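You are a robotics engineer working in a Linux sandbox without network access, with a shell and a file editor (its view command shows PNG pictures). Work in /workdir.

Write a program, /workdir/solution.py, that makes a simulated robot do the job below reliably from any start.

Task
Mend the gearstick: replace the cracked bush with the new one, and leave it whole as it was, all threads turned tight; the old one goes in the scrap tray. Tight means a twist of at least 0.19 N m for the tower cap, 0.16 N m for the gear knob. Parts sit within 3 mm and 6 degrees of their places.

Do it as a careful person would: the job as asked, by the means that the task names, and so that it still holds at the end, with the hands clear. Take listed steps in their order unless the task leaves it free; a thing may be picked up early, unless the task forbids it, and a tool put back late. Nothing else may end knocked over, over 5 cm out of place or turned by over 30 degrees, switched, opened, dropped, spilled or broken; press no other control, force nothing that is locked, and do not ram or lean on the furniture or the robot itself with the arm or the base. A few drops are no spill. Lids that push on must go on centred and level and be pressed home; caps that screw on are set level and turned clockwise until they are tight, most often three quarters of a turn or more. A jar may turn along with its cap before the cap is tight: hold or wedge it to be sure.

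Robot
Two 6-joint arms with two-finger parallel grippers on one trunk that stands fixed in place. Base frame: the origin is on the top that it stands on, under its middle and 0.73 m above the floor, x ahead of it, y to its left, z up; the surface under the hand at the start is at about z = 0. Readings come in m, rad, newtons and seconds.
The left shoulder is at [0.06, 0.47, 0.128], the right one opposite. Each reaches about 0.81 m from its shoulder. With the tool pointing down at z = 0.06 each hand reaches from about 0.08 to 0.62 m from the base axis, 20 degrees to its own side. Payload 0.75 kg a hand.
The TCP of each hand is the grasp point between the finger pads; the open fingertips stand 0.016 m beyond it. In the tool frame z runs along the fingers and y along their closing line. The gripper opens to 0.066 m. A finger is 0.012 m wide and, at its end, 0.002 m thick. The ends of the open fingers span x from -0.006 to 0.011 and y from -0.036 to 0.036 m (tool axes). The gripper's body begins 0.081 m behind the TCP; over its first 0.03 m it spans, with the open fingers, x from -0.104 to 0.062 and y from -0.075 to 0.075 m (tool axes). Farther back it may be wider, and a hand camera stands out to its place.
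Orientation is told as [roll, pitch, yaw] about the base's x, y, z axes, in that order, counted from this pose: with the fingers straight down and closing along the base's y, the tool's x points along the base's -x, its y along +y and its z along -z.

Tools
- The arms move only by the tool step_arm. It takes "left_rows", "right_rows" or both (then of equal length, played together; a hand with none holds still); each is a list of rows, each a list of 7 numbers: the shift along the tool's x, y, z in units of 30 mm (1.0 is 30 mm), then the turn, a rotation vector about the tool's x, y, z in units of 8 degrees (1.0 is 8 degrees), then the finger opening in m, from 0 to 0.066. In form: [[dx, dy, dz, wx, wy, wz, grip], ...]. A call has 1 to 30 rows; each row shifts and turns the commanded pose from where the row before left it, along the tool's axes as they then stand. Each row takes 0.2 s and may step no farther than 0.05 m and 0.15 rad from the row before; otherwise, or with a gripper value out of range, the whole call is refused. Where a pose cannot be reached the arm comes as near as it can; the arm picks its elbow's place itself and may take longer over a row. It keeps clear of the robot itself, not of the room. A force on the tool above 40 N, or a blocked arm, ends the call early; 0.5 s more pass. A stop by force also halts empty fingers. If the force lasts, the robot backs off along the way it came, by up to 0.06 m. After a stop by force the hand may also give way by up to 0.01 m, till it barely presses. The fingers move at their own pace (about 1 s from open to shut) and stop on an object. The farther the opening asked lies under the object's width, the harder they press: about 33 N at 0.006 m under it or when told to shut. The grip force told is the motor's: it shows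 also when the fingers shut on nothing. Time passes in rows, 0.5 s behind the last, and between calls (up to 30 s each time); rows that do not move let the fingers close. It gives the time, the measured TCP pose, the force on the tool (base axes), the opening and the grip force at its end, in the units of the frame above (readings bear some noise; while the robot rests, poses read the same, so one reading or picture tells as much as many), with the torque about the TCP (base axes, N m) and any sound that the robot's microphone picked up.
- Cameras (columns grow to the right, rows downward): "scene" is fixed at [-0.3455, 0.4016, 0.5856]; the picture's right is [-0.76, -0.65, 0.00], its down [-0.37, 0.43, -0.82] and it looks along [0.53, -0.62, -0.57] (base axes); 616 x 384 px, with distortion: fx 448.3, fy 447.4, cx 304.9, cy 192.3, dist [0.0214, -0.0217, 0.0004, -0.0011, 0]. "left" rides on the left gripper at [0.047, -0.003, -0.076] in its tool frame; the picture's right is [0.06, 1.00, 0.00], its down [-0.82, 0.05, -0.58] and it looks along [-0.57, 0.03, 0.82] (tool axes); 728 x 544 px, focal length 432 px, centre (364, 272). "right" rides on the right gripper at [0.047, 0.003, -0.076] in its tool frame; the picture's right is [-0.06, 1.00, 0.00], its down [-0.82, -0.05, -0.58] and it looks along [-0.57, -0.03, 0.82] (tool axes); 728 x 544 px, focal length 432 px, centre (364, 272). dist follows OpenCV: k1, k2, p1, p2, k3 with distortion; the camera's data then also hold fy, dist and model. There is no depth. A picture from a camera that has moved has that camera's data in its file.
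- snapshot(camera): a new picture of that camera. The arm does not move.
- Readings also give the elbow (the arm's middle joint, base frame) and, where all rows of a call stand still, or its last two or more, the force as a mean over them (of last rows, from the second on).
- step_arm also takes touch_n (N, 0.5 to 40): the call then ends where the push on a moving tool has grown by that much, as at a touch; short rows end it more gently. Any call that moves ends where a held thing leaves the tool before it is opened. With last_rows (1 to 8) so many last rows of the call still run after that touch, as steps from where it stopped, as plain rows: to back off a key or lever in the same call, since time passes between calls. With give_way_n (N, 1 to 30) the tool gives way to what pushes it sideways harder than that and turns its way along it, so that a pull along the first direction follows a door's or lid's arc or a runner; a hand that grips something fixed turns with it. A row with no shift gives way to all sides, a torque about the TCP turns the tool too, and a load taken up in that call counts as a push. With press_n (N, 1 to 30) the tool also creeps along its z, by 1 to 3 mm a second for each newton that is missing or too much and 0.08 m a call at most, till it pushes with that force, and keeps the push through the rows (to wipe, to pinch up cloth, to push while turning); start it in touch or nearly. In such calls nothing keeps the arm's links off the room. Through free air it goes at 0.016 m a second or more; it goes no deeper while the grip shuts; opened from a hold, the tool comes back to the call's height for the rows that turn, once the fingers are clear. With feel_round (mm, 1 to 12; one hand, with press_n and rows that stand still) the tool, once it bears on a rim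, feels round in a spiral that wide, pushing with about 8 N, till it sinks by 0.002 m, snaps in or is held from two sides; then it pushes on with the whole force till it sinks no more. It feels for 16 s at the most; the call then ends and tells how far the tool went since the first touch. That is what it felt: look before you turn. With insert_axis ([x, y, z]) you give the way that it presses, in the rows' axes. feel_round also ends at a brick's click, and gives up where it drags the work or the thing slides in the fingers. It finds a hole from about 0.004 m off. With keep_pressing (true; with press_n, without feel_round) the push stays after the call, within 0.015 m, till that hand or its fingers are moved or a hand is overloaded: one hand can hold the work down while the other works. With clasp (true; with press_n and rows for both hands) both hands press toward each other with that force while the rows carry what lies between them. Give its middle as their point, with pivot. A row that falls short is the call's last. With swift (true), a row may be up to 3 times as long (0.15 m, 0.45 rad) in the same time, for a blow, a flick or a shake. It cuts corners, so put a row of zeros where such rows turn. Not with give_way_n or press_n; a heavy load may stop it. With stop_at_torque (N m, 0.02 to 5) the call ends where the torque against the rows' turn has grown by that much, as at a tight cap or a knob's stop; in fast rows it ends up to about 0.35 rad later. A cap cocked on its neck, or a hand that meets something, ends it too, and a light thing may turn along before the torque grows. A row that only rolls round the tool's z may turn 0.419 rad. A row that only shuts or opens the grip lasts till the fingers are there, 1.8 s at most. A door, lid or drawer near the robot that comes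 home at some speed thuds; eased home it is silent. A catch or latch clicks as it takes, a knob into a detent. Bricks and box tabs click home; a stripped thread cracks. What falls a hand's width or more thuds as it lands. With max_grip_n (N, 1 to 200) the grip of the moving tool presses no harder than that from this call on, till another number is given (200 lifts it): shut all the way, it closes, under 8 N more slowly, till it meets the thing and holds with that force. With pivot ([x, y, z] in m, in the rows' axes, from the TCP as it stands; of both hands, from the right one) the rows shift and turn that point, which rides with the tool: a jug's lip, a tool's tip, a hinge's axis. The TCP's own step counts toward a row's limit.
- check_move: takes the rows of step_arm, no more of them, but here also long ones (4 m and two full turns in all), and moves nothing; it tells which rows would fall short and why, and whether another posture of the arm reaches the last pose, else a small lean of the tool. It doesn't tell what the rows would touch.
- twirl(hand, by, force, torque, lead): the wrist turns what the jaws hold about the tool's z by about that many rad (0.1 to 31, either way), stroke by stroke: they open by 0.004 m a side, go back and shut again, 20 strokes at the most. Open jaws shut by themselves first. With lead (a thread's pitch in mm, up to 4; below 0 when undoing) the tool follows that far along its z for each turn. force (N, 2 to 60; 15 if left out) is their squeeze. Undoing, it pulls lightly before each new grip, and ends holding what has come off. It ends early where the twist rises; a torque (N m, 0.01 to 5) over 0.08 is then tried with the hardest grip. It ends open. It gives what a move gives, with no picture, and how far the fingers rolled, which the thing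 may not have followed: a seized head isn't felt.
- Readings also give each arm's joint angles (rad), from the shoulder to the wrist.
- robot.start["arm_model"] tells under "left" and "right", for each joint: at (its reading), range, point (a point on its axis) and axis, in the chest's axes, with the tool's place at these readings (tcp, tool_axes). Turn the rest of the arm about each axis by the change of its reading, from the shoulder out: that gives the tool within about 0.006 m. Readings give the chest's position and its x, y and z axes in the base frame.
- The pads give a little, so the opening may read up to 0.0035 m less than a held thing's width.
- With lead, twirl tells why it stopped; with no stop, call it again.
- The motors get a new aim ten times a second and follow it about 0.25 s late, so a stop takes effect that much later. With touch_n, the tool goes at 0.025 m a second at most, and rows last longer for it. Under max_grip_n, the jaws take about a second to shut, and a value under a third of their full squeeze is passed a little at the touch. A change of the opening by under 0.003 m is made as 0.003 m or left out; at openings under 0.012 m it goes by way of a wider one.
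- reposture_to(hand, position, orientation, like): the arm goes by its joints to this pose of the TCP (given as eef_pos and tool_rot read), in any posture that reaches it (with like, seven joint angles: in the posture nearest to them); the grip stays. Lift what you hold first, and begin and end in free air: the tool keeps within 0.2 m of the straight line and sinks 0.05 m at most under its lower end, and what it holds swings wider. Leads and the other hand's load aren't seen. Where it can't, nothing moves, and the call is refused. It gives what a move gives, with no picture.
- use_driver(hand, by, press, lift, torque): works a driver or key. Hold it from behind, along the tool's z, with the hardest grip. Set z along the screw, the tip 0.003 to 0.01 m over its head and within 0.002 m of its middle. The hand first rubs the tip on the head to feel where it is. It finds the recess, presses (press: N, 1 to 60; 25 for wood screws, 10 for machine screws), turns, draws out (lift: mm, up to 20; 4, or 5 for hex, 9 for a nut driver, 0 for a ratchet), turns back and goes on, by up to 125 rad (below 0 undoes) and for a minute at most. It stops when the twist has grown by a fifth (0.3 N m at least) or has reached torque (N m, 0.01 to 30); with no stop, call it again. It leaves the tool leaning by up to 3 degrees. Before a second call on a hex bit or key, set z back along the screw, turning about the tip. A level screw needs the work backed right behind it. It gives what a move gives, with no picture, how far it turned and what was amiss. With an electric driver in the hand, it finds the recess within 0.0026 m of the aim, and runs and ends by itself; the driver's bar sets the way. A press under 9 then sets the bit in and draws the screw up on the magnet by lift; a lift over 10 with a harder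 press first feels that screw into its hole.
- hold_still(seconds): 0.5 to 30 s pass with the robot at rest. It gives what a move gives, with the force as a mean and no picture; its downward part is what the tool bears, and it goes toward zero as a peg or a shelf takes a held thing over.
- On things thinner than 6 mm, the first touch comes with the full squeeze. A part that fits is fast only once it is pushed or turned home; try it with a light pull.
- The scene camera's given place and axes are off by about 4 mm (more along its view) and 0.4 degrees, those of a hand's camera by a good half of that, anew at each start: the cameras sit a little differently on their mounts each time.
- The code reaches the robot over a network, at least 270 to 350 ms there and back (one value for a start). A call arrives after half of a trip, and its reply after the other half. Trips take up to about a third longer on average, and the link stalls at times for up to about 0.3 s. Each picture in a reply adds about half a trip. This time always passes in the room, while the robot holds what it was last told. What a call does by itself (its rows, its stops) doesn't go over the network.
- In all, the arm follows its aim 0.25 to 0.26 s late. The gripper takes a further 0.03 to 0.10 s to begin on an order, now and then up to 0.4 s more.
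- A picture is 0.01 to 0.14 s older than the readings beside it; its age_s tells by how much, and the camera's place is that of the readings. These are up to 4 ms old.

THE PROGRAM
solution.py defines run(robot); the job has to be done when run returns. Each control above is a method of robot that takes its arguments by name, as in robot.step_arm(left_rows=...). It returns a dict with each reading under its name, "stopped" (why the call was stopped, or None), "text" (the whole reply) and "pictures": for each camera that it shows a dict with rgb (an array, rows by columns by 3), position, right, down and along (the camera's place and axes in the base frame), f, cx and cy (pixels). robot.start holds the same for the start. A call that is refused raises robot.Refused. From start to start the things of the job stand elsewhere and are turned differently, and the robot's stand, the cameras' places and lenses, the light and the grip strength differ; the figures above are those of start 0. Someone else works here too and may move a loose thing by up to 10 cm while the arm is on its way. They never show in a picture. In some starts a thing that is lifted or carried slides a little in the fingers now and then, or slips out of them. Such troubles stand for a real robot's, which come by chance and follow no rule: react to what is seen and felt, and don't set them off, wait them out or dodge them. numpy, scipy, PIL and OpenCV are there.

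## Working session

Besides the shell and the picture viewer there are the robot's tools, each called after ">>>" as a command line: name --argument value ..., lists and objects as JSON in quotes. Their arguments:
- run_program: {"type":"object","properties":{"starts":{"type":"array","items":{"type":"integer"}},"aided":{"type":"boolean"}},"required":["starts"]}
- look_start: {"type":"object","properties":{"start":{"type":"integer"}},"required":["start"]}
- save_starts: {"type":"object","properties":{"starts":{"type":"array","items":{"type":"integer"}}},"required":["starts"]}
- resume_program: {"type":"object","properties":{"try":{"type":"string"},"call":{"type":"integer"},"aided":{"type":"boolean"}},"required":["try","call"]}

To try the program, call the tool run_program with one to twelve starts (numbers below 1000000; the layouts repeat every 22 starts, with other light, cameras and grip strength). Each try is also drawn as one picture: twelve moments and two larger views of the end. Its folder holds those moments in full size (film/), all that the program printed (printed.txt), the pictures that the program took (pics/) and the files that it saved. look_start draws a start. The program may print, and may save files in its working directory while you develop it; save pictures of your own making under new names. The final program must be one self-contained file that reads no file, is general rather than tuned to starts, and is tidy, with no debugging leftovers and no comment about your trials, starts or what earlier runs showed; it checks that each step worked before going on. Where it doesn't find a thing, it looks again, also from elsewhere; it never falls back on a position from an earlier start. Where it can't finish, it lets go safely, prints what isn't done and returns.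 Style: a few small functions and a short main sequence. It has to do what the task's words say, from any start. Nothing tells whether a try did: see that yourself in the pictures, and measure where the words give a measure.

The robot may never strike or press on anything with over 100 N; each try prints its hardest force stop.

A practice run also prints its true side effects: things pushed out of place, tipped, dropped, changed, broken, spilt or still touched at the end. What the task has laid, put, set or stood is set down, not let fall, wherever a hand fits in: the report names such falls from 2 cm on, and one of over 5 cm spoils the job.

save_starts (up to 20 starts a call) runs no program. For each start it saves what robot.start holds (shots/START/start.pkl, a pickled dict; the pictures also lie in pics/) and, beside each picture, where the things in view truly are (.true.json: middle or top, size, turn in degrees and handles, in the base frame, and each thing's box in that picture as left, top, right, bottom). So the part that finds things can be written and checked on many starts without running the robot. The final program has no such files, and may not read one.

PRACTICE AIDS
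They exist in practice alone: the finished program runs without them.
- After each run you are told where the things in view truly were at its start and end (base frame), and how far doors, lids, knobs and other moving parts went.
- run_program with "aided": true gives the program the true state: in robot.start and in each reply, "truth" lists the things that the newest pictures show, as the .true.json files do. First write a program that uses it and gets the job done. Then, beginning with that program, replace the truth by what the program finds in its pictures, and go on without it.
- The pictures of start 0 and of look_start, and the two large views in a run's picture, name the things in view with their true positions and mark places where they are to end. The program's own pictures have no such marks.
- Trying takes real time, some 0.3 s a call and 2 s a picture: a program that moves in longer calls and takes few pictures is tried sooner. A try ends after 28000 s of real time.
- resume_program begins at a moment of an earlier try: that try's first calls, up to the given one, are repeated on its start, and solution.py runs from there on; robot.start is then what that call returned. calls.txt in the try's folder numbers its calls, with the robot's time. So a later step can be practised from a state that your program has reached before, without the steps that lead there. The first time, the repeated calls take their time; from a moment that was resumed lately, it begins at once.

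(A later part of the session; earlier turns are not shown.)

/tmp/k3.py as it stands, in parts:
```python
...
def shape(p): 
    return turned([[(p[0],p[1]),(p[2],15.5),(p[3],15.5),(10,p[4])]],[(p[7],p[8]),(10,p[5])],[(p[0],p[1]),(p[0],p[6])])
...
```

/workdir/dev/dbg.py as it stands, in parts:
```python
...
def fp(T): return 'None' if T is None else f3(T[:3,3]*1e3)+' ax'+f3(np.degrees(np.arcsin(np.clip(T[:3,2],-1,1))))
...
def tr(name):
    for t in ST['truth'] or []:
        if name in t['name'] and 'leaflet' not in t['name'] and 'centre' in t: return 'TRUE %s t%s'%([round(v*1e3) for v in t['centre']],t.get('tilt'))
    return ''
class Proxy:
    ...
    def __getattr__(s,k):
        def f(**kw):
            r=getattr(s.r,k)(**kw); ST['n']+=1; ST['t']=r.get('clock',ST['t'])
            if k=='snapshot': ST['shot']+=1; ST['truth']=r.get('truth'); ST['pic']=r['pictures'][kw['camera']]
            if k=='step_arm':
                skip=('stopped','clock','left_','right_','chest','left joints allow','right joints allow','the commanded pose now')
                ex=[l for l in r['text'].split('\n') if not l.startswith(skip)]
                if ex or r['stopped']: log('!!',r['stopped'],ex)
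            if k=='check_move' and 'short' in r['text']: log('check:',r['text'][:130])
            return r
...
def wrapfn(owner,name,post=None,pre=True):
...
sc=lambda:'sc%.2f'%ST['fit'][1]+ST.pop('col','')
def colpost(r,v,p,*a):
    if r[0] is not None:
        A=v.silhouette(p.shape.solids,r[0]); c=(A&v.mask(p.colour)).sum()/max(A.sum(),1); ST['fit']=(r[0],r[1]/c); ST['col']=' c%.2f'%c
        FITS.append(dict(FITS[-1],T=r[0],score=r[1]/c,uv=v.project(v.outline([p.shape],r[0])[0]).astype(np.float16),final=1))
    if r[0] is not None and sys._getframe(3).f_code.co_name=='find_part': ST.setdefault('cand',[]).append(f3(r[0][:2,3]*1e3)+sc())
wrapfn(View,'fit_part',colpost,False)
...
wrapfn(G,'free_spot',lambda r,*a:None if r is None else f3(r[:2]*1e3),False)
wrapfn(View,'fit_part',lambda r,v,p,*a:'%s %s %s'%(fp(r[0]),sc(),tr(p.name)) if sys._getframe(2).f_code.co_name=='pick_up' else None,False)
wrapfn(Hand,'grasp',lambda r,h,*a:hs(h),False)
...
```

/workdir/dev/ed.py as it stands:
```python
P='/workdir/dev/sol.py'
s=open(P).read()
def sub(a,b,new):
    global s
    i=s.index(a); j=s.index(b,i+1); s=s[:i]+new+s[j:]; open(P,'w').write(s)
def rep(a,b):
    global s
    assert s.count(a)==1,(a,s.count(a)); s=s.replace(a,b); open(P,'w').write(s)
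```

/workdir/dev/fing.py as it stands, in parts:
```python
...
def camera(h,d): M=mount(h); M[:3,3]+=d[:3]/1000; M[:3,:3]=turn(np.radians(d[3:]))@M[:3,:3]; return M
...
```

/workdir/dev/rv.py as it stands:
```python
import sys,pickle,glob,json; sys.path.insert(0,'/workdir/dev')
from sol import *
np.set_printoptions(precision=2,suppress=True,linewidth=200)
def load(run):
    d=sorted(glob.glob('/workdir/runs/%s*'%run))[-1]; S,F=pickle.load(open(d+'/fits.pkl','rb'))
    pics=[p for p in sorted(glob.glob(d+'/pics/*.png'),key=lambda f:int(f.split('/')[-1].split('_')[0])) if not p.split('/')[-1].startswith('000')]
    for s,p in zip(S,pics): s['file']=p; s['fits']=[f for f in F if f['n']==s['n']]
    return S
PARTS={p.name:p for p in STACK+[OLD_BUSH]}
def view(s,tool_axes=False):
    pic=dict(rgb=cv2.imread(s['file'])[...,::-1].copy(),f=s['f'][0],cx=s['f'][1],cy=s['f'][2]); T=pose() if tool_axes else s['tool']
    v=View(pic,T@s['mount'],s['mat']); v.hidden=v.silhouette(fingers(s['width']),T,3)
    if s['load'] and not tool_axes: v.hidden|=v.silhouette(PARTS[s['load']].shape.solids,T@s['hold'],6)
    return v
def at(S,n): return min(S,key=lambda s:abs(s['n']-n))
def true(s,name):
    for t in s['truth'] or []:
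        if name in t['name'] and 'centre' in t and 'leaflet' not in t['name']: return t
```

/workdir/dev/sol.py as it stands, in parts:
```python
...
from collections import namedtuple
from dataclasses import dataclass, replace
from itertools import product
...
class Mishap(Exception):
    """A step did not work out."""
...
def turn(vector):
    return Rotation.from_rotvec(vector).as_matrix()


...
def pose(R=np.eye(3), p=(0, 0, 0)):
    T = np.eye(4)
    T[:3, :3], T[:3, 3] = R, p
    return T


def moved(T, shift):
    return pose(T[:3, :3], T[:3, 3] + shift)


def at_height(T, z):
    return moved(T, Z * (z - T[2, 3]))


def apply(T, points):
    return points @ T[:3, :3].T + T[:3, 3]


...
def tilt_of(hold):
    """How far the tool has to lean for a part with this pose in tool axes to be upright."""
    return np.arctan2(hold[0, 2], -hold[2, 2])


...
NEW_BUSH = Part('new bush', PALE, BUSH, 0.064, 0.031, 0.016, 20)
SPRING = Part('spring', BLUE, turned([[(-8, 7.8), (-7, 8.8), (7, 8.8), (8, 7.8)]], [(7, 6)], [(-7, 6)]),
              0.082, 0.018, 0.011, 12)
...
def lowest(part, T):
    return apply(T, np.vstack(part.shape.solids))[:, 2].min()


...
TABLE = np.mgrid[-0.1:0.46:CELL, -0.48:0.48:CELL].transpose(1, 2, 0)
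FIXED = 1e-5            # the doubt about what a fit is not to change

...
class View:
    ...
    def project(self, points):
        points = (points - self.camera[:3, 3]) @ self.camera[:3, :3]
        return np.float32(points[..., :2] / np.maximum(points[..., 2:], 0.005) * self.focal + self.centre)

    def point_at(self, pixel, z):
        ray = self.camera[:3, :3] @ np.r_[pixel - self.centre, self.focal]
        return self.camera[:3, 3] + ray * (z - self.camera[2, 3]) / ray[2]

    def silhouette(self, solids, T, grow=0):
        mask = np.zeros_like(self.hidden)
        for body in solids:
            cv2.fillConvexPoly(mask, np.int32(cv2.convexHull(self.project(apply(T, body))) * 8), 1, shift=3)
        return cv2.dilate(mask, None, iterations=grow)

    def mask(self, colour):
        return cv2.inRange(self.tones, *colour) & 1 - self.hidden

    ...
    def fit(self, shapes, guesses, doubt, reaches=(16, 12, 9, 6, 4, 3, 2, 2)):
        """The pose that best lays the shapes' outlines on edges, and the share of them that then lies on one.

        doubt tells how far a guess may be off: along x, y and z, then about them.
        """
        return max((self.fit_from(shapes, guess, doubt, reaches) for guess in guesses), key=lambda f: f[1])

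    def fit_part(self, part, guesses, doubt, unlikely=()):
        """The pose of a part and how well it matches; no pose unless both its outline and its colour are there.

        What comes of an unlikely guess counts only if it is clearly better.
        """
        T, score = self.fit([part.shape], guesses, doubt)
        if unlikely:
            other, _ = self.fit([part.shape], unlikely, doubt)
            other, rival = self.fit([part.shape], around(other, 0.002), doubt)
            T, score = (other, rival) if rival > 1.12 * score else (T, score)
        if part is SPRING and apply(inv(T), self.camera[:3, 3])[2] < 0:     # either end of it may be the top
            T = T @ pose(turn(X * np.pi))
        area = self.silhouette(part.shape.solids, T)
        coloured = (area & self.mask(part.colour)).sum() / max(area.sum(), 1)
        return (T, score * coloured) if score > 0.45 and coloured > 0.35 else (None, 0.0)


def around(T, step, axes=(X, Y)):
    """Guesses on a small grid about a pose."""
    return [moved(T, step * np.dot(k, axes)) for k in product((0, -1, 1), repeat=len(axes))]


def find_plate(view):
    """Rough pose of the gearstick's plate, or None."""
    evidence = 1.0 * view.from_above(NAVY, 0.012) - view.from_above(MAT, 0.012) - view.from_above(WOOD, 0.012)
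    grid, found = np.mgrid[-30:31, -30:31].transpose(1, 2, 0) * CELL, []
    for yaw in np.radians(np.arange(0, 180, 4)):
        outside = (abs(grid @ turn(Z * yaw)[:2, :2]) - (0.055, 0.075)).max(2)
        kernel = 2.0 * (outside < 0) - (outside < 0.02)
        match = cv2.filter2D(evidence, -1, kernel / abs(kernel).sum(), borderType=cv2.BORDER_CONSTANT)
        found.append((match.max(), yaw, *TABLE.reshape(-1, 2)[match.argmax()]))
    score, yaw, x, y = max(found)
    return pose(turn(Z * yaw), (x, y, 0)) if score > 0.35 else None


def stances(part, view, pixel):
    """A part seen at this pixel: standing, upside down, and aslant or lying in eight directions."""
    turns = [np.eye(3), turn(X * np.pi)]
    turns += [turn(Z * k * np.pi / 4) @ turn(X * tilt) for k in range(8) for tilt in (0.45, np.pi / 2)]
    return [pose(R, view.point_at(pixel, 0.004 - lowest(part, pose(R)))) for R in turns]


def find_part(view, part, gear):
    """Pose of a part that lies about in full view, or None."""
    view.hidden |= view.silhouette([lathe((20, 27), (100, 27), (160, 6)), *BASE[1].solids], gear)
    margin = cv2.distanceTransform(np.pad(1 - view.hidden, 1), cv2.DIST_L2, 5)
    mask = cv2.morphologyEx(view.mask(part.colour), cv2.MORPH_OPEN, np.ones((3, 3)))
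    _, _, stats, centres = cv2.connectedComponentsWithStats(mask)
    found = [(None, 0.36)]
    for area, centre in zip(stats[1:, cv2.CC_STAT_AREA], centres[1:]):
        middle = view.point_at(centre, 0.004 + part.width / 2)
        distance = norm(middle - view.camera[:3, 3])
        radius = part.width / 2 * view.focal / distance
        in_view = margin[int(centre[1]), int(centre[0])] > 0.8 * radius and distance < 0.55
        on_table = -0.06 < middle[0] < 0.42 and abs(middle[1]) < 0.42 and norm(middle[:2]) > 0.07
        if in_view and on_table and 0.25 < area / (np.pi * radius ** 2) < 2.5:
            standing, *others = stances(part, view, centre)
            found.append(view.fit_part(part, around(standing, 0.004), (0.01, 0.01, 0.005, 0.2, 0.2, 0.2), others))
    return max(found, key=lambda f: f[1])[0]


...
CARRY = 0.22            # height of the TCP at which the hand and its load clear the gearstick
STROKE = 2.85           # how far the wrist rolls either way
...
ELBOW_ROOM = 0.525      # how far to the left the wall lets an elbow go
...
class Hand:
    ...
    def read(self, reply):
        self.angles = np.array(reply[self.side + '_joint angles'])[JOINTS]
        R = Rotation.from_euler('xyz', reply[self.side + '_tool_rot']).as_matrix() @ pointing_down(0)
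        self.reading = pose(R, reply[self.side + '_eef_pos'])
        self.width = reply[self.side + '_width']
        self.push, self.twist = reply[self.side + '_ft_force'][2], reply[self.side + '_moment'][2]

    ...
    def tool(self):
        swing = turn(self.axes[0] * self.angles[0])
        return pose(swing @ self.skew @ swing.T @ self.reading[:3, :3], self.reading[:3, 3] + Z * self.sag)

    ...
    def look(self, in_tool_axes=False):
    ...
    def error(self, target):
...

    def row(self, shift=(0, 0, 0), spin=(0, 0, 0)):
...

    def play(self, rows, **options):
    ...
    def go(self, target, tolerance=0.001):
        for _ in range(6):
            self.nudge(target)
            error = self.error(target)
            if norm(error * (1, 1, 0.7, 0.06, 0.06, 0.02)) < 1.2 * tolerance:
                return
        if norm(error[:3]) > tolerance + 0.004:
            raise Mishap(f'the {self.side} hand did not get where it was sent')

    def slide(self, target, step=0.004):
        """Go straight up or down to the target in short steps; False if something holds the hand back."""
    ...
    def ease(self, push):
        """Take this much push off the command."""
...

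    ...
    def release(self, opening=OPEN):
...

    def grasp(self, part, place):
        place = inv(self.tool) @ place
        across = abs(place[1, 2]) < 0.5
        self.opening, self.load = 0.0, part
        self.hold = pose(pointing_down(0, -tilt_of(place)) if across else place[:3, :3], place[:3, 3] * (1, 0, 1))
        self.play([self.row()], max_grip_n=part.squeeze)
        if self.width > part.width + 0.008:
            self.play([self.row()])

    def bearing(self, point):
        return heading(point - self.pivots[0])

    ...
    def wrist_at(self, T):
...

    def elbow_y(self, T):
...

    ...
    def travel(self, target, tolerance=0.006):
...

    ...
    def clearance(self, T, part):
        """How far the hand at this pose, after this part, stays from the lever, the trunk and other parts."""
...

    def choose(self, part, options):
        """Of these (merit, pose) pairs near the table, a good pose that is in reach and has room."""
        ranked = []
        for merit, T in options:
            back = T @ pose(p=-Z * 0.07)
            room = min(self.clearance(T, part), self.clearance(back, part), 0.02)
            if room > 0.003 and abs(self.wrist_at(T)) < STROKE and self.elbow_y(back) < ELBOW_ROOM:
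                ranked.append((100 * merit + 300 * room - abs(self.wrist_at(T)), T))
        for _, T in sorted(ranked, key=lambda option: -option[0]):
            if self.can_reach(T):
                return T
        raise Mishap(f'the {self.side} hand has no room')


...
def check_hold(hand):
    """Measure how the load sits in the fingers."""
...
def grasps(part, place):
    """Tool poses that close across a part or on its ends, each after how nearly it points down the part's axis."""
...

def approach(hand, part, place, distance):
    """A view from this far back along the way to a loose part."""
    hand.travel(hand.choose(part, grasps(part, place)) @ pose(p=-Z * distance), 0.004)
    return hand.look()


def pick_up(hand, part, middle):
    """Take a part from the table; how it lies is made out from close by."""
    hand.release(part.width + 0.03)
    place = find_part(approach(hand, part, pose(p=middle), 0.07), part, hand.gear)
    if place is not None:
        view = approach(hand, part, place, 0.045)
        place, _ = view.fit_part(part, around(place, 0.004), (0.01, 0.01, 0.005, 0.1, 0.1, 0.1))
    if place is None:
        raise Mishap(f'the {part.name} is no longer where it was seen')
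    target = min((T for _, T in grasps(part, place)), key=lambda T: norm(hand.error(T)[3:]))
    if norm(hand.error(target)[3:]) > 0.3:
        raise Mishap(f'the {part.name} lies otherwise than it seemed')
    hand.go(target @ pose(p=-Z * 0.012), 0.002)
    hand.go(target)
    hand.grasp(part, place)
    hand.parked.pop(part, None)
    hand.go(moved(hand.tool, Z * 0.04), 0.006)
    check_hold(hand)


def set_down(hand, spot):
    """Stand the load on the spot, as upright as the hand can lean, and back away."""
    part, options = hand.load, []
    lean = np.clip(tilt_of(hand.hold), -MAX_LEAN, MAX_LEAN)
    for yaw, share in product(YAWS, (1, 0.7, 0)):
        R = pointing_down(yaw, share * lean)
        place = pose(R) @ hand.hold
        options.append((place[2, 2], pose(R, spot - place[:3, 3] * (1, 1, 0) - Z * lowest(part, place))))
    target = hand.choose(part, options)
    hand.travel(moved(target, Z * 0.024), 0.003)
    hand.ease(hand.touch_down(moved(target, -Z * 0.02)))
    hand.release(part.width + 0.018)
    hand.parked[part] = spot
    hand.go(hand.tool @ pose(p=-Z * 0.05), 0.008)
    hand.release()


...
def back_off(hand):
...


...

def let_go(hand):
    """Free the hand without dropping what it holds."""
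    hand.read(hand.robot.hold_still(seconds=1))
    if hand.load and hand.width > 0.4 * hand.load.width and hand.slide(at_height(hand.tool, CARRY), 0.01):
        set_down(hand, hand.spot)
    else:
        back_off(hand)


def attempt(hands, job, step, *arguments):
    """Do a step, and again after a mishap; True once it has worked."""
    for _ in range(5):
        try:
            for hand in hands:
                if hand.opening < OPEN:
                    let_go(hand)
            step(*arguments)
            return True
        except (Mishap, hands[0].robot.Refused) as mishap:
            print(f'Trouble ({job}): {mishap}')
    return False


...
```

View /workdir/pics/m.png

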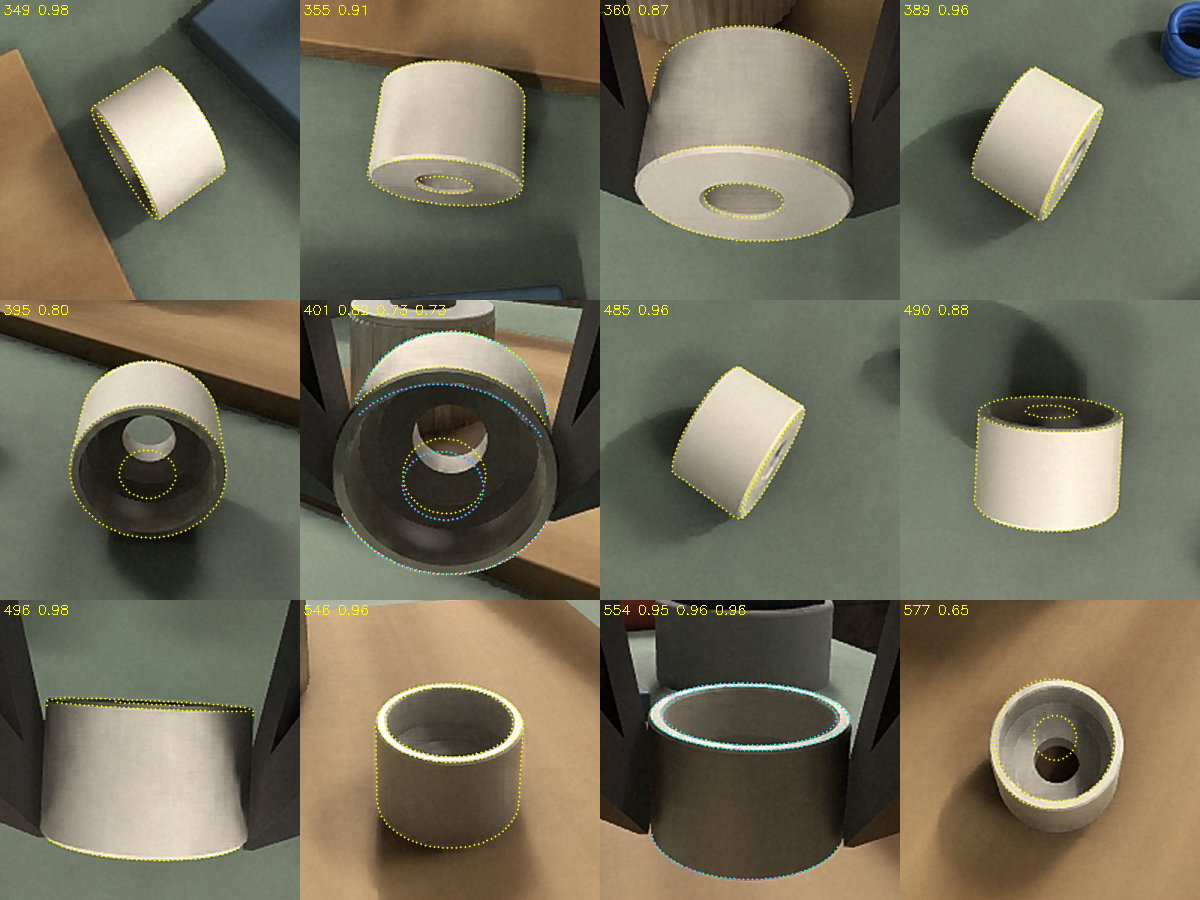

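```bash
cd /workdir/dev; cat > /tmp/e4.py <<'E'
from ed import *
sub("    def fit_part(self","def find_plate","""    def fit_part(self, part, guesses, doubt, unlikely=()):
        \"\"\"The pose of a part, or None, and how well its outline and colour match.

        What comes of an unlikely guess, either way round, counts only if it is clearly better.
        \"\"\"
        T, score = self.fit([part.shape], guesses, doubt)
        if unlikely:
            other, _ = self.fit([part.shape], unlikely, doubt)
            ends = around(other, 0.002) + around(other @ UPENDED, 0.002) + around(T @ UPENDED, 0.002)
            other, rival = self.fit([part.shape], ends, doubt)
            T, score = (other, rival) if rival > 1.12 * score else (T, score)
        if part is SPRING and apply(inv(T), self.camera[:3, 3])[2] < 0:     # either end of it may be the top
            T = T @ UPENDED
        area = self.silhouette(part.shape.solids, T) > self.hidden
        coloured = (area & self.mask(part.colour)).sum() / max(area.sum(), 1)
        return (T, score * coloured) if score > (0.45 if coloured > 0.35 else 0.8) else (None, 0.0)


def around(T, step, axes=(X, Y)):
    \"\"\"Guesses on a small grid about a pose.\"\"\"
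    return [moved(T, step * np.dot(k, axes)) for k in product((0, -1, 1), repeat=len(axes))]


""")
rep("""FIXED = 1e-5  ""","""UPENDED = pose(turn(X * np.pi))
FIXED = 1e-5  """)
sub("def stances(","def find_part(",'''def make_out(view, part, pixel):
    """Fit a part at this pixel: standing, or else upside down, aslant or lying, on the table or the board."""
    turns = [np.eye(3), turn(X * np.pi)]
    turns += [turn(Z * k * np.pi / 4) @ turn(X * tilt) for k in range(8) for tilt in (0.45, np.pi / 2)]
    stances = [pose(R, view.point_at(pixel, floor - lowest(part, pose(R)))) for R in turns for floor in (0.001, 0.01)]
    standing = around(stances[0], 0.004) + around(stances[1], 0.004)
    return view.fit_part(part, standing, (0.01, 0.01, 0.005, 0.2, 0.2, 0.2), stances[2:])


''')
sub("            standing, *others","    return max(found, key=lambda f: f[1])[0]","""            found.append(make_out(view, part, centre))
""")
sub("def approach(","    hand.go(target @ pose(p=-Z * 0.012)",'''def approach(hand, part, middle):
    """Go to just before a loose part, looking till two views agree on how it lies; returns its pose."""
    hand.travel(hand.choose(part, grasps(part, pose(p=middle))) @ pose(p=-Z * 0.07), 0.004)
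    place = find_part(hand.look(), part, hand.gear)
    for _ in range(4):
        if place is None or lowest(part, place) < -0.007:
            break
        hand.travel(hand.choose(part, grasps(part, place)) @ pose(p=-Z * 0.045), 0.004)
        view = hand.look()
        before, (place, _) = place, make_out(view, part, view.project(place[:3, 3]))
        if place is not None and place[:3, 2] @ before[:3, 2] > 0.98 and norm((place - before)[:3, 3]) < 0.012:
            return place
    raise Mishap(f'the {part.name} is not as it was seen')


def pick_up(hand, part, middle):
    hand.release(part.width + 0.03)
    place = approach(hand, part, middle)
    target = min((T for _, T in grasps(part, place)), key=lambda T: norm(hand.error(T)[3:]))
    if norm(hand.error(target)[3:]) > 0.3:
        raise Mishap(f'the {part.name} lies otherwise than it seemed')
''')
sub("""        self.play([self.row()], max_grip_n=part.squeeze)""","    def bearing","""        for _ in range(5):
            before = self.width
            self.play([self.row()], max_grip_n=part.squeeze)
            if before - 0.001 < self.width < part.width + 0.008:
                return

""")
rep("""            error = self.error(target)
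            if norm(error * (1, 1, 0.7""","""            error = self.error(target)
            if self.push > 22:
                self.ease(self.push)
                raise Mishap(f'the {self.side} hand has met something')
            if norm(error * (1, 1, 0.7""")
sub("""            back = T @ pose(p=-Z * 0.07)""","""                ranked.append""","""            way = T, T @ pose(p=-Z * 0.07), moved(T, Z * 0.05)
            room = min(min(self.clearance(P, part), ELBOW_ROOM - self.elbow_y(P), 0.02) for P in way)
            if room > 0.003 and abs(self.wrist_at(T)) < STROKE:
""")
rep("hand.travel(moved(target, Z * 0.024), 0.003)","hand.travel(moved(target, Z * 0.033), 0.003)")
sub("def let_go(","def attempt(",'''def let_go(hand):
    """Free the hand without dropping what it holds."""
    hand.read(hand.robot.hold_still(seconds=1))
    loaded = hand.load and hand.width > 0.4 * hand.load.width
    if loaded and norm(hand.error(hand.gear)[:2]) < 0.03:
        loaded = hand.slide(at_height(hand.tool, max(hand.tool[2, 3], CARRY)), 0.01)
    if loaded:
        with suppress(Mishap):
            check_hold(hand)
        set_down(hand, hand.spot)
    else:
        back_off(hand)


''')
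rep("from dataclasses import","from contextlib import suppress\nfrom dataclasses import")
E
PYTHONPATH=. python3 /tmp/e4.py; sed -i "s/'check_move' and/'check_move' and/; s/skip=('stopped','clock',/skip=('stops so far','stopped','clock',/; s/=='find_part': ST.setdefault/=='make_out': ST.setdefault/" dbg.py; python3 - <<'E'
s=open('/workdir/dev/dbg.py').read()
i=s.index("wrapfn(View,'fit_part',lambda r,v,p,*a:'%s %s %s'"); j=s.index('\n',i)
s=s[:i]+"wrapfn(G,'make_out',lambda r,v,p,*a:'%s %s %s %s'%(fp(r[0]),sc(),tr(p.name),ST.pop('cand','') and '') if sys._getframe(2).f_code.co_name=='approach' else None,False)"+s[j:]
open('/workdir/dev/dbg.py','w').write(s)
E
cat > /tmp/t4.py <<'E'
import sys,time; sys.path.insert(0,'/workdir/dev')
from rv import *
S=load('034_start8')
for n in (343,349,355,383,389,395,440,445,450,480,485,490,514,519,536,541,546,572,577,583):
    s=at(S,n); v=view(s); t=true(s,'new bush'); t0=time.time(); T,m=make_out(v,NEW_BUSH,v.project(np.array(t['centre'])+0.002))
    print(n,None if T is None else (T[:3,3]*1e3).round().tolist()+T[:3,2].round(2).tolist(),round(m,2),t['tilt'],t['yaw'],round(time.time()-t0,1))
for n in (360,401,457,496,554):
    s=at(S,n); v=view(s,True); h=s['hold']; tipped=[pose(turn(Y * angle) @ h[:3, :3], h[:3, 3]) for angle in (0.25, -0.25)]
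    T,m=v.fit_part(NEW_BUSH,around(h,0.004,(X,Z)),(0.003, 0.0005, 0.003, 0.01, 0.05, 0.01),[g for st in tipped for g in around(st,0.004,(X,Z))])
    print(n,round(np.degrees(tilt_of(h))),None if T is None else round(np.degrees(tilt_of(T))),m)
class H(Hand):
    def __init__(s):
        st=pickle.load(open('/workdir/shots/8/start.pkl','rb'))
        class R: start=st
        super().__init__(R,'left',{})
h=H(); T=at(S,554)['tool']
print([(z,round(h.elbow_y(at_height(T,z)),3)) for z in (0.027,0.066,0.076,0.086,0.11)])
E
python3 /tmp/t4.py
```

```text
343 [164.0, 96.0, 17.0, -0.11, -0.99, -0.01] 0.83 90 -7.0 0.9
349 [164.0, 95.0, 18.0, -0.13, -0.99, -0.0] 0.94 90 -7.0 1.1
355 [164.0, 94.0, 19.0, -0.14, -0.99, -0.03] 0.92 90 -7.0 1.3
383 [287.0, 235.0, 21.0, -0.95, -0.31, -0.01] 0.96 90 -72.0 0.9
389 [289.0, 233.0, 18.0, 0.96, 0.3, -0.01] 0.96 90 -72.0 1.1
395 [289.0, 235.0, 17.0, -0.96, -0.29, -0.0] 0.35 90 -72.0 1.3
440 [83.0, 188.0, 14.0, -0.11, -0.2, -0.97] 0.78 180 3.0 0.9
445 [86.0, 191.0, 22.0, 0.01, 0.0, -1.0] 0.66 180 3.0 1.1
450 [82.0, 189.0, 22.0, 0.0, 0.01, -1.0] 0.48 180 3.0 1.3
480 [301.0, 241.0, 18.0, -0.96, -0.29, -0.01] 0.98 90 107.0 0.9
485 [302.0, 239.0, 18.0, 0.96, 0.27, -0.01] 0.97 90 107.0 1.1
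490 [302.0, 241.0, 15.0, -0.97, -0.26, -0.01] 0.75 90 107.0 1.2
514 [191.0, 240.0, 18.0, 0.09, -0.13, -0.99] 0.76 180 -39.0 0.9
519 [192.0, 241.0, 22.0, 0.01, 0.0, -1.0] 0.7 180 -39.0 1.1
536 [116.0, 246.0, 10.0, 0.04, 0.02, 1.0] 0.59 180 -36.0 0.7
541 [118.0, 245.0, 22.0, 0.0, -0.0, -1.0] 0.65 180 -36.0 1.0
546 [115.0, 248.0, 19.0, -0.02, -0.01, -1.0] 0.34 180 -36.0 1.1
572 [121.0, 248.0, 10.0, 0.0, 0.01, 1.0] 0.61 180 -37.0 0.7
577 [123.0, 246.0, 22.0, 0.0, -0.0, -1.0] 0.65 180 -37.0 1.0
583 [123.0, 246.0, 22.0, 0.02, -0.0, -1.0] 0.61 180 -37.0 1.0
360 91 89 0.8476791141244366
401 53 53 0.2667860404336715
457 143 143 0.36395360464521703
496 -53 -53 0.9247840447193095
554 144 144 0.30012053729013627
[(0.027, np.float64(0.482)), (0.066, np.float64(0.516)), (0.076, np.float64(0.523)), (0.086, np.float64(0.529)), (0.11, np.float64(0.542))]
```

```bash
cd /workdir; dev/mk; python3 -c "import ast;ast.parse(open('solution.py').read())"
```

```text
(no output)
```

>>> run_program --starts '[8,6,10]' --aided true

```text
start 8: the program ran to its end; ended at 895 s after 551 calls; force stops 1, the hardest at 48 N; side effects: none; picture: runs/035_start8/film.png
truly, at the start (base frame, m): gearstick middle [0.13, -0.015, 0.031], turned -90.0 degrees; gear lever rod middle [0.13, -0.015, 0.093], turned -90.0 degrees; new bush middle [0.164, 0.094, 0.016], turned -7.0 degrees; lever gaiter middle [0.13, -0.015, 0.113], turned -90.0 degrees; tower cap middle [0.13, -0.015, 0.077], turned -90.0 degrees; gear knob middle [0.13, -0.015, 0.169], turned -90.0 degrees; scrap tray top [0.047, -0.214, 0.004], turned 95.0 degrees; yellow plug middle [0.459, -0.46, 0.007], turned 90.0 degrees; yellow plug middle [0.459, -0.5, 0.007], turned 90.0 degrees; gearstick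 leaflet middle [0.506, -0.032, 0.133], turned -93.0 degrees; blue plug middle [0.459, -0.52, 0.007], turned 90.0 degrees; yellow test lead middle [0.303, -0.48, 0.003]; blue plug middle [0.459, -0.56, 0.007], turned 90.0 degrees; blue test lead middle [0.303, -0.54, 0.003]; spare parts board middle [0.133, 0.223, 0.005], turned -101.0 degrees; scrap tray middle [0.047, -0.214, 0.018], turned -85.0 degrees
truly, at the end (base frame, m): gearstick middle [0.13, -0.014, 0.031], turned -90.0 degrees; gear lever rod middle [0.13, -0.014, 0.093], turned -89.0 degrees; new bush middle [0.272, 0.226, 0.01], turned 6.0 degrees; lever spring middle [0.377, 0.197, 0.008], turned -78.0 degrees; lever gaiter middle [0.267, 0.103, 0.019], turned -98.0 degrees; tower cap middle [0.156, 0.152, 0.032], turned -25.0 degrees; gear knob middle [0.24, 0.039, 0.019], turned -113.0 degrees; cracked bush middle [0.043, -0.191, 0.014], turned -82.0 degrees; scrap tray top [0.047, -0.214, 0.004], turned 95.0 degrees; yellow test lead middle [0.303, -0.48, 0.003]; spare parts board middle [0.14, 0.201, 0.005], turned -102.0 degrees; yellow plug middle [0.459, -0.46, 0.007], turned 90.0 degrees; blue test lead middle [0.303, -0.54, 0.003]; yellow plug middle [0.459, -0.5, 0.007], turned 90.0 degrees; blue plug middle [0.459, -0.52, 0.007], turned 90.0 degrees; scrap tray middle [0.047, -0.214, 0.018], turned -85.0 degrees
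Trouble (put on the new bush): stopped in row 2 (left hand): the force on the tool passed its limit at 48 N (the readings are from after the stop); the commanded pose is now the measured one
Trouble (put on the new bush): the left hand has met something
Trouble (put on the new bush): the left hand has met something
Trouble (put on the new bush): the left hand has met something
Trouble (put on the new bush): the left hand has met something
Not done: put on the new bush, put on the spring, put on the tower cap, put on the gaiter, put on the gear knob

start 6: the program ran to its end; ended at 1310 s after 952 calls; force stops 0; side effects: none; picture: runs/035_start6/film.png
truly, at the start (base frame, m): gearstick middle [0.18, -0.015, 0.031], turned -90.0 degrees; gear lever rod middle [0.18, -0.015, 0.093], turned -90.0 degrees; new bush middle [0.064, 0.175, 0.016], turned -88.0 degrees; lever gaiter middle [0.18, -0.015, 0.113], turned -90.0 degrees; tower cap middle [0.18, -0.015, 0.077], turned -90.0 degrees; gear knob middle [0.18, -0.015, 0.169], turned -90.0 degrees; scrap tray top [0.199, -0.296, 0.004], turned 71.0 degrees; gearstick leaflet middle [0.527, -0.027, 0.133], turned -85.0 degrees; scrap tray middle [0.199, -0.296, 0.018], turned -109.0 degrees; spare parts board middle [0.14, 0.268, 0.005], turned -65.0 degrees; yellow test lead middle [0.353, -0.48, 0.003]; yellow plug middle [0.509, -0.46, 0.007], turned 90.0 degrees; blue test lead middle [0.353, -0.54, 0.003]; red test lead middle [0.353, 0.45, 0.003]
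truly, at the end (base frame, m): gearstick middle [0.178, -0.01, 0.031], turned -90.0 degrees; gear lever rod middle [0.178, -0.01, 0.093], turned -92.0 degrees; lever gaiter middle [0.178, -0.01, 0.113], turned -102.0 degrees; tower cap middle [0.178, -0.01, 0.077], turned 135.0 degrees; gear knob middle [0.178, -0.01, 0.169], turned -148.0 degrees; cracked bush middle [0.215, -0.273, 0.014], turned -121.0 degrees; scrap tray top [0.199, -0.296, 0.004], turned 71.0 degrees; scrap tray middle [0.199, -0.296, 0.018], turned -109.0 degrees; red test lead middle [0.353, 0.45, 0.003]; spare parts board middle [0.14, 0.268, 0.005], turned -65.0 degrees; yellow test lead middle [0.353, -0.48, 0.003]; green test lead middle [0.353, 0.51, 0.003]; blue test lead middle [0.353, -0.54, 0.003]; red plug middle [0.509, 0.43, 0.007], turned 90.0 degrees; white test lead middle [0.353, 0.57, 0.003]; red plug middle [0.509, 0.47, 0.007], turned 90.0 degrees
Trouble (put on the gear knob): the gear knob is not as it was seen
The gearstick is mended.

start 10: the program ran to its end; ended at 1398 s after 960 calls; force stops 0; side effects: none; picture: runs/035_start10/film.png
truly, at the start (base frame, m): gearstick middle [0.13, -0.015, 0.031], turned -90.0 degrees; gear lever rod middle [0.13, -0.015, 0.093], turned -90.0 degrees; new bush middle [-0.023, 0.25, 0.019], turned 139.0 degrees; lever gaiter middle [0.13, -0.015, 0.113], turned -90.0 degrees; tower cap middle [0.13, -0.015, 0.077], turned -90.0 degrees; gear knob middle [0.13, -0.015, 0.169], turned -90.0 degrees; scrap tray top [0.119, -0.275, 0.004], turned 78.0 degrees; gearstick leaflet middle [0.486, -0.072, 0.133], turned -87.0 degrees; yellow plug middle [0.459, -0.46, 0.007], turned 90.0 degrees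; yellow test lead middle [0.303, -0.48, 0.003]; yellow plug middle [0.459, -0.5, 0.007], turned 90.0 degrees; blue plug middle [0.459, -0.52, 0.007], turned 90.0 degrees; blue test lead middle [0.303, -0.54, 0.003]; blue plug middle [0.459, -0.56, 0.007], turned 90.0 degrees; scrap tray middle [0.119, -0.275, 0.018], turned -102.0 degrees; spare parts board middle [0.037, 0.212, 0.005], turned -78.0 degrees
truly, at the end (base frame, m): gearstick middle [0.13, -0.011, 0.031], turned -90.0 degrees; gear lever rod middle [0.13, -0.011, 0.093], turned -92.0 degrees; lever gaiter middle [0.13, -0.01, 0.113], turned -92.0 degrees; tower cap middle [0.13, -0.011, 0.077], turned 132.0 degrees; gear knob middle [0.13, -0.011, 0.169], turned 7.0 degrees; cracked bush middle [0.131, -0.243, 0.014], turned -95.0 degrees; scrap tray top [0.119, -0.275, 0.004], turned 78.0 degrees; red test lead middle [0.303, 0.45, 0.003]; yellow test lead middle [0.303, -0.48, 0.003]; scrap tray middle [0.119, -0.275, 0.018], turned -102.0 degrees; green test lead middle [0.303, 0.51, 0.003]; red plug middle [0.459, 0.43, 0.007], turned 90.0 degrees; yellow plug middle [0.459, -0.46, 0.007], turned 90.0 degrees; red plug middle [0.459, 0.47, 0.007], turned 90.0 degrees; blue test lead middle [0.303, -0.54, 0.003]; green plug middle [0.459, 0.49, 0.007], turned 90.0 degrees
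The gearstick is mended.
```

```bash
cd /workdir; dev/R 035_start8 335 600 "free_spot|locate|reddest|is_plain" 200
```

```text
343 slide True to 220 r p[123.4 -9.2 223.5] w30.2 Fz
344 check_hold [1.2 0.0 18.4] tilt2.6 sc0.98 c0.86 r p[123.4 -9.2 223.5] w30.2 Fz-6 Mz-0.05 q7 -0.06 TRUE [129,-14,205] t3
347 set_down right
348 choose wrist-5 lean3 room39
360 touch_down 12 to 8 r p[36.8 -180.7 31.3] w30.2 Fz14 Mz0.03 q7 0.00 | 58.5/-1 54.5/3 51.6/4 48.8/2 46.3/4 43.3/4 40.3/4 37.0/4 34.0/4 31.5/7 31.3/14
366 find_part cracked bush [35.0 -188.6 12.1] ax[-0.2 -0.3 89.6] TRUE [43,-191,14] t0 
366 put_on new bush
372 height_on_lever new bush None sc0.86 c0.46 TRUE [164,94,16] t90
375 find_part new bush [163.4 98.0 18.6] ax[-7.2 -82.8 0.4] TRUE [164,94,16] t90 
375 pick_up new bush left
377 choose wrist29 lean0 room18
381 find_part new bush [164.5 94.6 17.4] ax[-7.3 -82.7 -0.1] TRUE [164,94,16] t90 
382 choose wrist157 lean0 room25
388 make_out [164.1 94.2 18.1] ax[-7.8 -82.1 -1.4] sc0.90 c0.99 TRUE [164,94,16] t90 
392 grasp l p[165.0 96.0 23.2] w30.6 Fz3 Mz0.04 q7 2.77
394 check_hold [1.6 0.0 6.5] tilt89.0 sc0.95 c0.90 l p[163.7 99.0 61.3] w30.6 Fz-5 Mz-0.10 q7 2.77 TRUE [162,97,54] t90
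394 set_down left
395 choose wrist58 lean37 room23
411 touch_down 6 to 2 l p[300.6 242.4 22.2] w30.6 Fz8 Mz0.04 q7 0.59 | 48.7/2 46.7/2 43.6/4 39.5/1 37.6/3 34.2/1 30.8/2 28.3/3 25.4/3 22.5/3 22.2/8
419 find_part new bush [262.8 232.3 13.5] ax[0.8 0.0 -89.2] TRUE [266,229,10] t180 
419 pick_up new bush left
421 choose wrist5 lean0 room24
424 find_part new bush [266.3 229.4 13.4] ax[0.6 -0.2 -89.4] TRUE [266,229,10] t180 
425 choose wrist-26 lean-37 room44
430 make_out [262.1 230.0 10.8] ax[-0.7 -0.9 -88.9] sc0.90 c0.76 TRUE [266,229,10] t180 
435 !! stopped in row 2 (left hand): the force on the tool passed its limit at 48 N (the readings are from after the stop); 
435 MISHAP stopped in row 2 (left hand): the force on the tool passed its limit at 48 N (the readings are from after the stop); 
435 let_go left
439 put_on new bush
442 height_on_lever new bush None sc0.85 c0.48 TRUE [266,229,10] t180
445 find_part new bush [264.7 230.6 13.8] ax[1.1 -0.3 -88.8] TRUE [266,229,10] t180 
445 pick_up new bush left
447 choose wrist4 lean0 room22
450 find_part new bush [266.1 229.7 13.6] ax[0.9 -0.2 -89.1] TRUE [266,229,10] t180 
451 choose wrist-26 lean-37 room44
456 make_out [262.6 229.8 10.7] ax[-0.7 -1.0 -88.8] sc0.93 c0.64 TRUE [266,229,10] t180 
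462 MISHAP the left hand has met something
462 let_go left
466 put_on new bush
469 height_on_lever new bush None sc0.86 c0.47 TRUE [268,228,10] t180
472 find_part new bush [266.3 229.5 11.4] ax[-0.1 0.1 89.8] TRUE [268,228,10] t180 
472 pick_up new bush left
474 choose wrist4 lean0 room20
477 find_part new bush [268.2 228.8 12.9] ax[0.8 -0.2 -89.2] TRUE [268,228,10] t180 
478 choose wrist-26 lean-37 room45
482 make_out [264.3 228.7 10.5] ax[-0.7 -1.0 -88.8] sc0.92 c0.68 TRUE [268,228,10] t180 
486 MISHAP the left hand has met something
486 let_go left
490 put_on new bush
493 height_on_lever new bush None sc0.92 c0.50 TRUE [270,227,10] t180
496 find_part new bush [269.2 229.5 11.6] ax[0.6 -0.0 -89.4] TRUE [270,227,10] t180 
496 pick_up new bush left
498 choose wrist-11 lean0 room29
501 find_part new bush [270.5 228.0 12.6] ax[-0.3 -0.4 89.5] TRUE [270,227,10] t180 
502 choose wrist4 lean0 room20
506 make_out [270.6 227.7 13.0] ax[0.5 -0.0 -89.5] sc0.91 c0.90 TRUE [270,227,10] t180 
507 choose wrist-27 lean-37 room45
512 make_out [266.2 228.5 10.9] ax[-0.8 -1.0 -88.8] sc0.92 c0.56 TRUE [270,227,10] t180 
519 MISHAP the left hand has met something
519 let_go left
523 put_on new bush
526 height_on_lever new bush None sc0.79 c0.45 TRUE [272,226,10] t180
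529 find_part new bush [270.3 229.0 15.0] ax[1.3 -0.2 -88.7] TRUE [272,226,10] t180 
529 pick_up new bush left
531 choose wrist4 lean0 room22
534 find_part new bush [272.3 227.3 13.5] ax[0.9 -0.3 -89.1] TRUE [272,226,10] t180 
535 choose wrist-27 lean-37 room46
540 make_out [268.4 227.3 10.5] ax[-0.6 -1.0 -88.9] sc0.93 c0.63 TRUE [272,226,10] t180 
546 MISHAP the left hand has met something
546 let_go left
551 end cpu 43
```

```bash
cd /workdir; dev/V 035_start8 419 430 540 -c 3 -s 0.65; sed -n '425,440p' runs/035_start8/calls.txt
```

```text
425 681.0 s check_move
426 683.0 s step_arm
427 685.6 s step_arm
428 688.4 s step_arm
429 689.7 s step_arm
430 690.0 s snapshot
431 693.2 s step_arm
432 694.5 s step_arm
433 695.8 s step_arm
434 697.2 s step_arm
435 698.6 s step_arm
436 700.6 s hold_still
437 701.9 s step_arm
438 704.3 s step_arm
439 705.4 s step_arm
440 707.4 s step_arm
```

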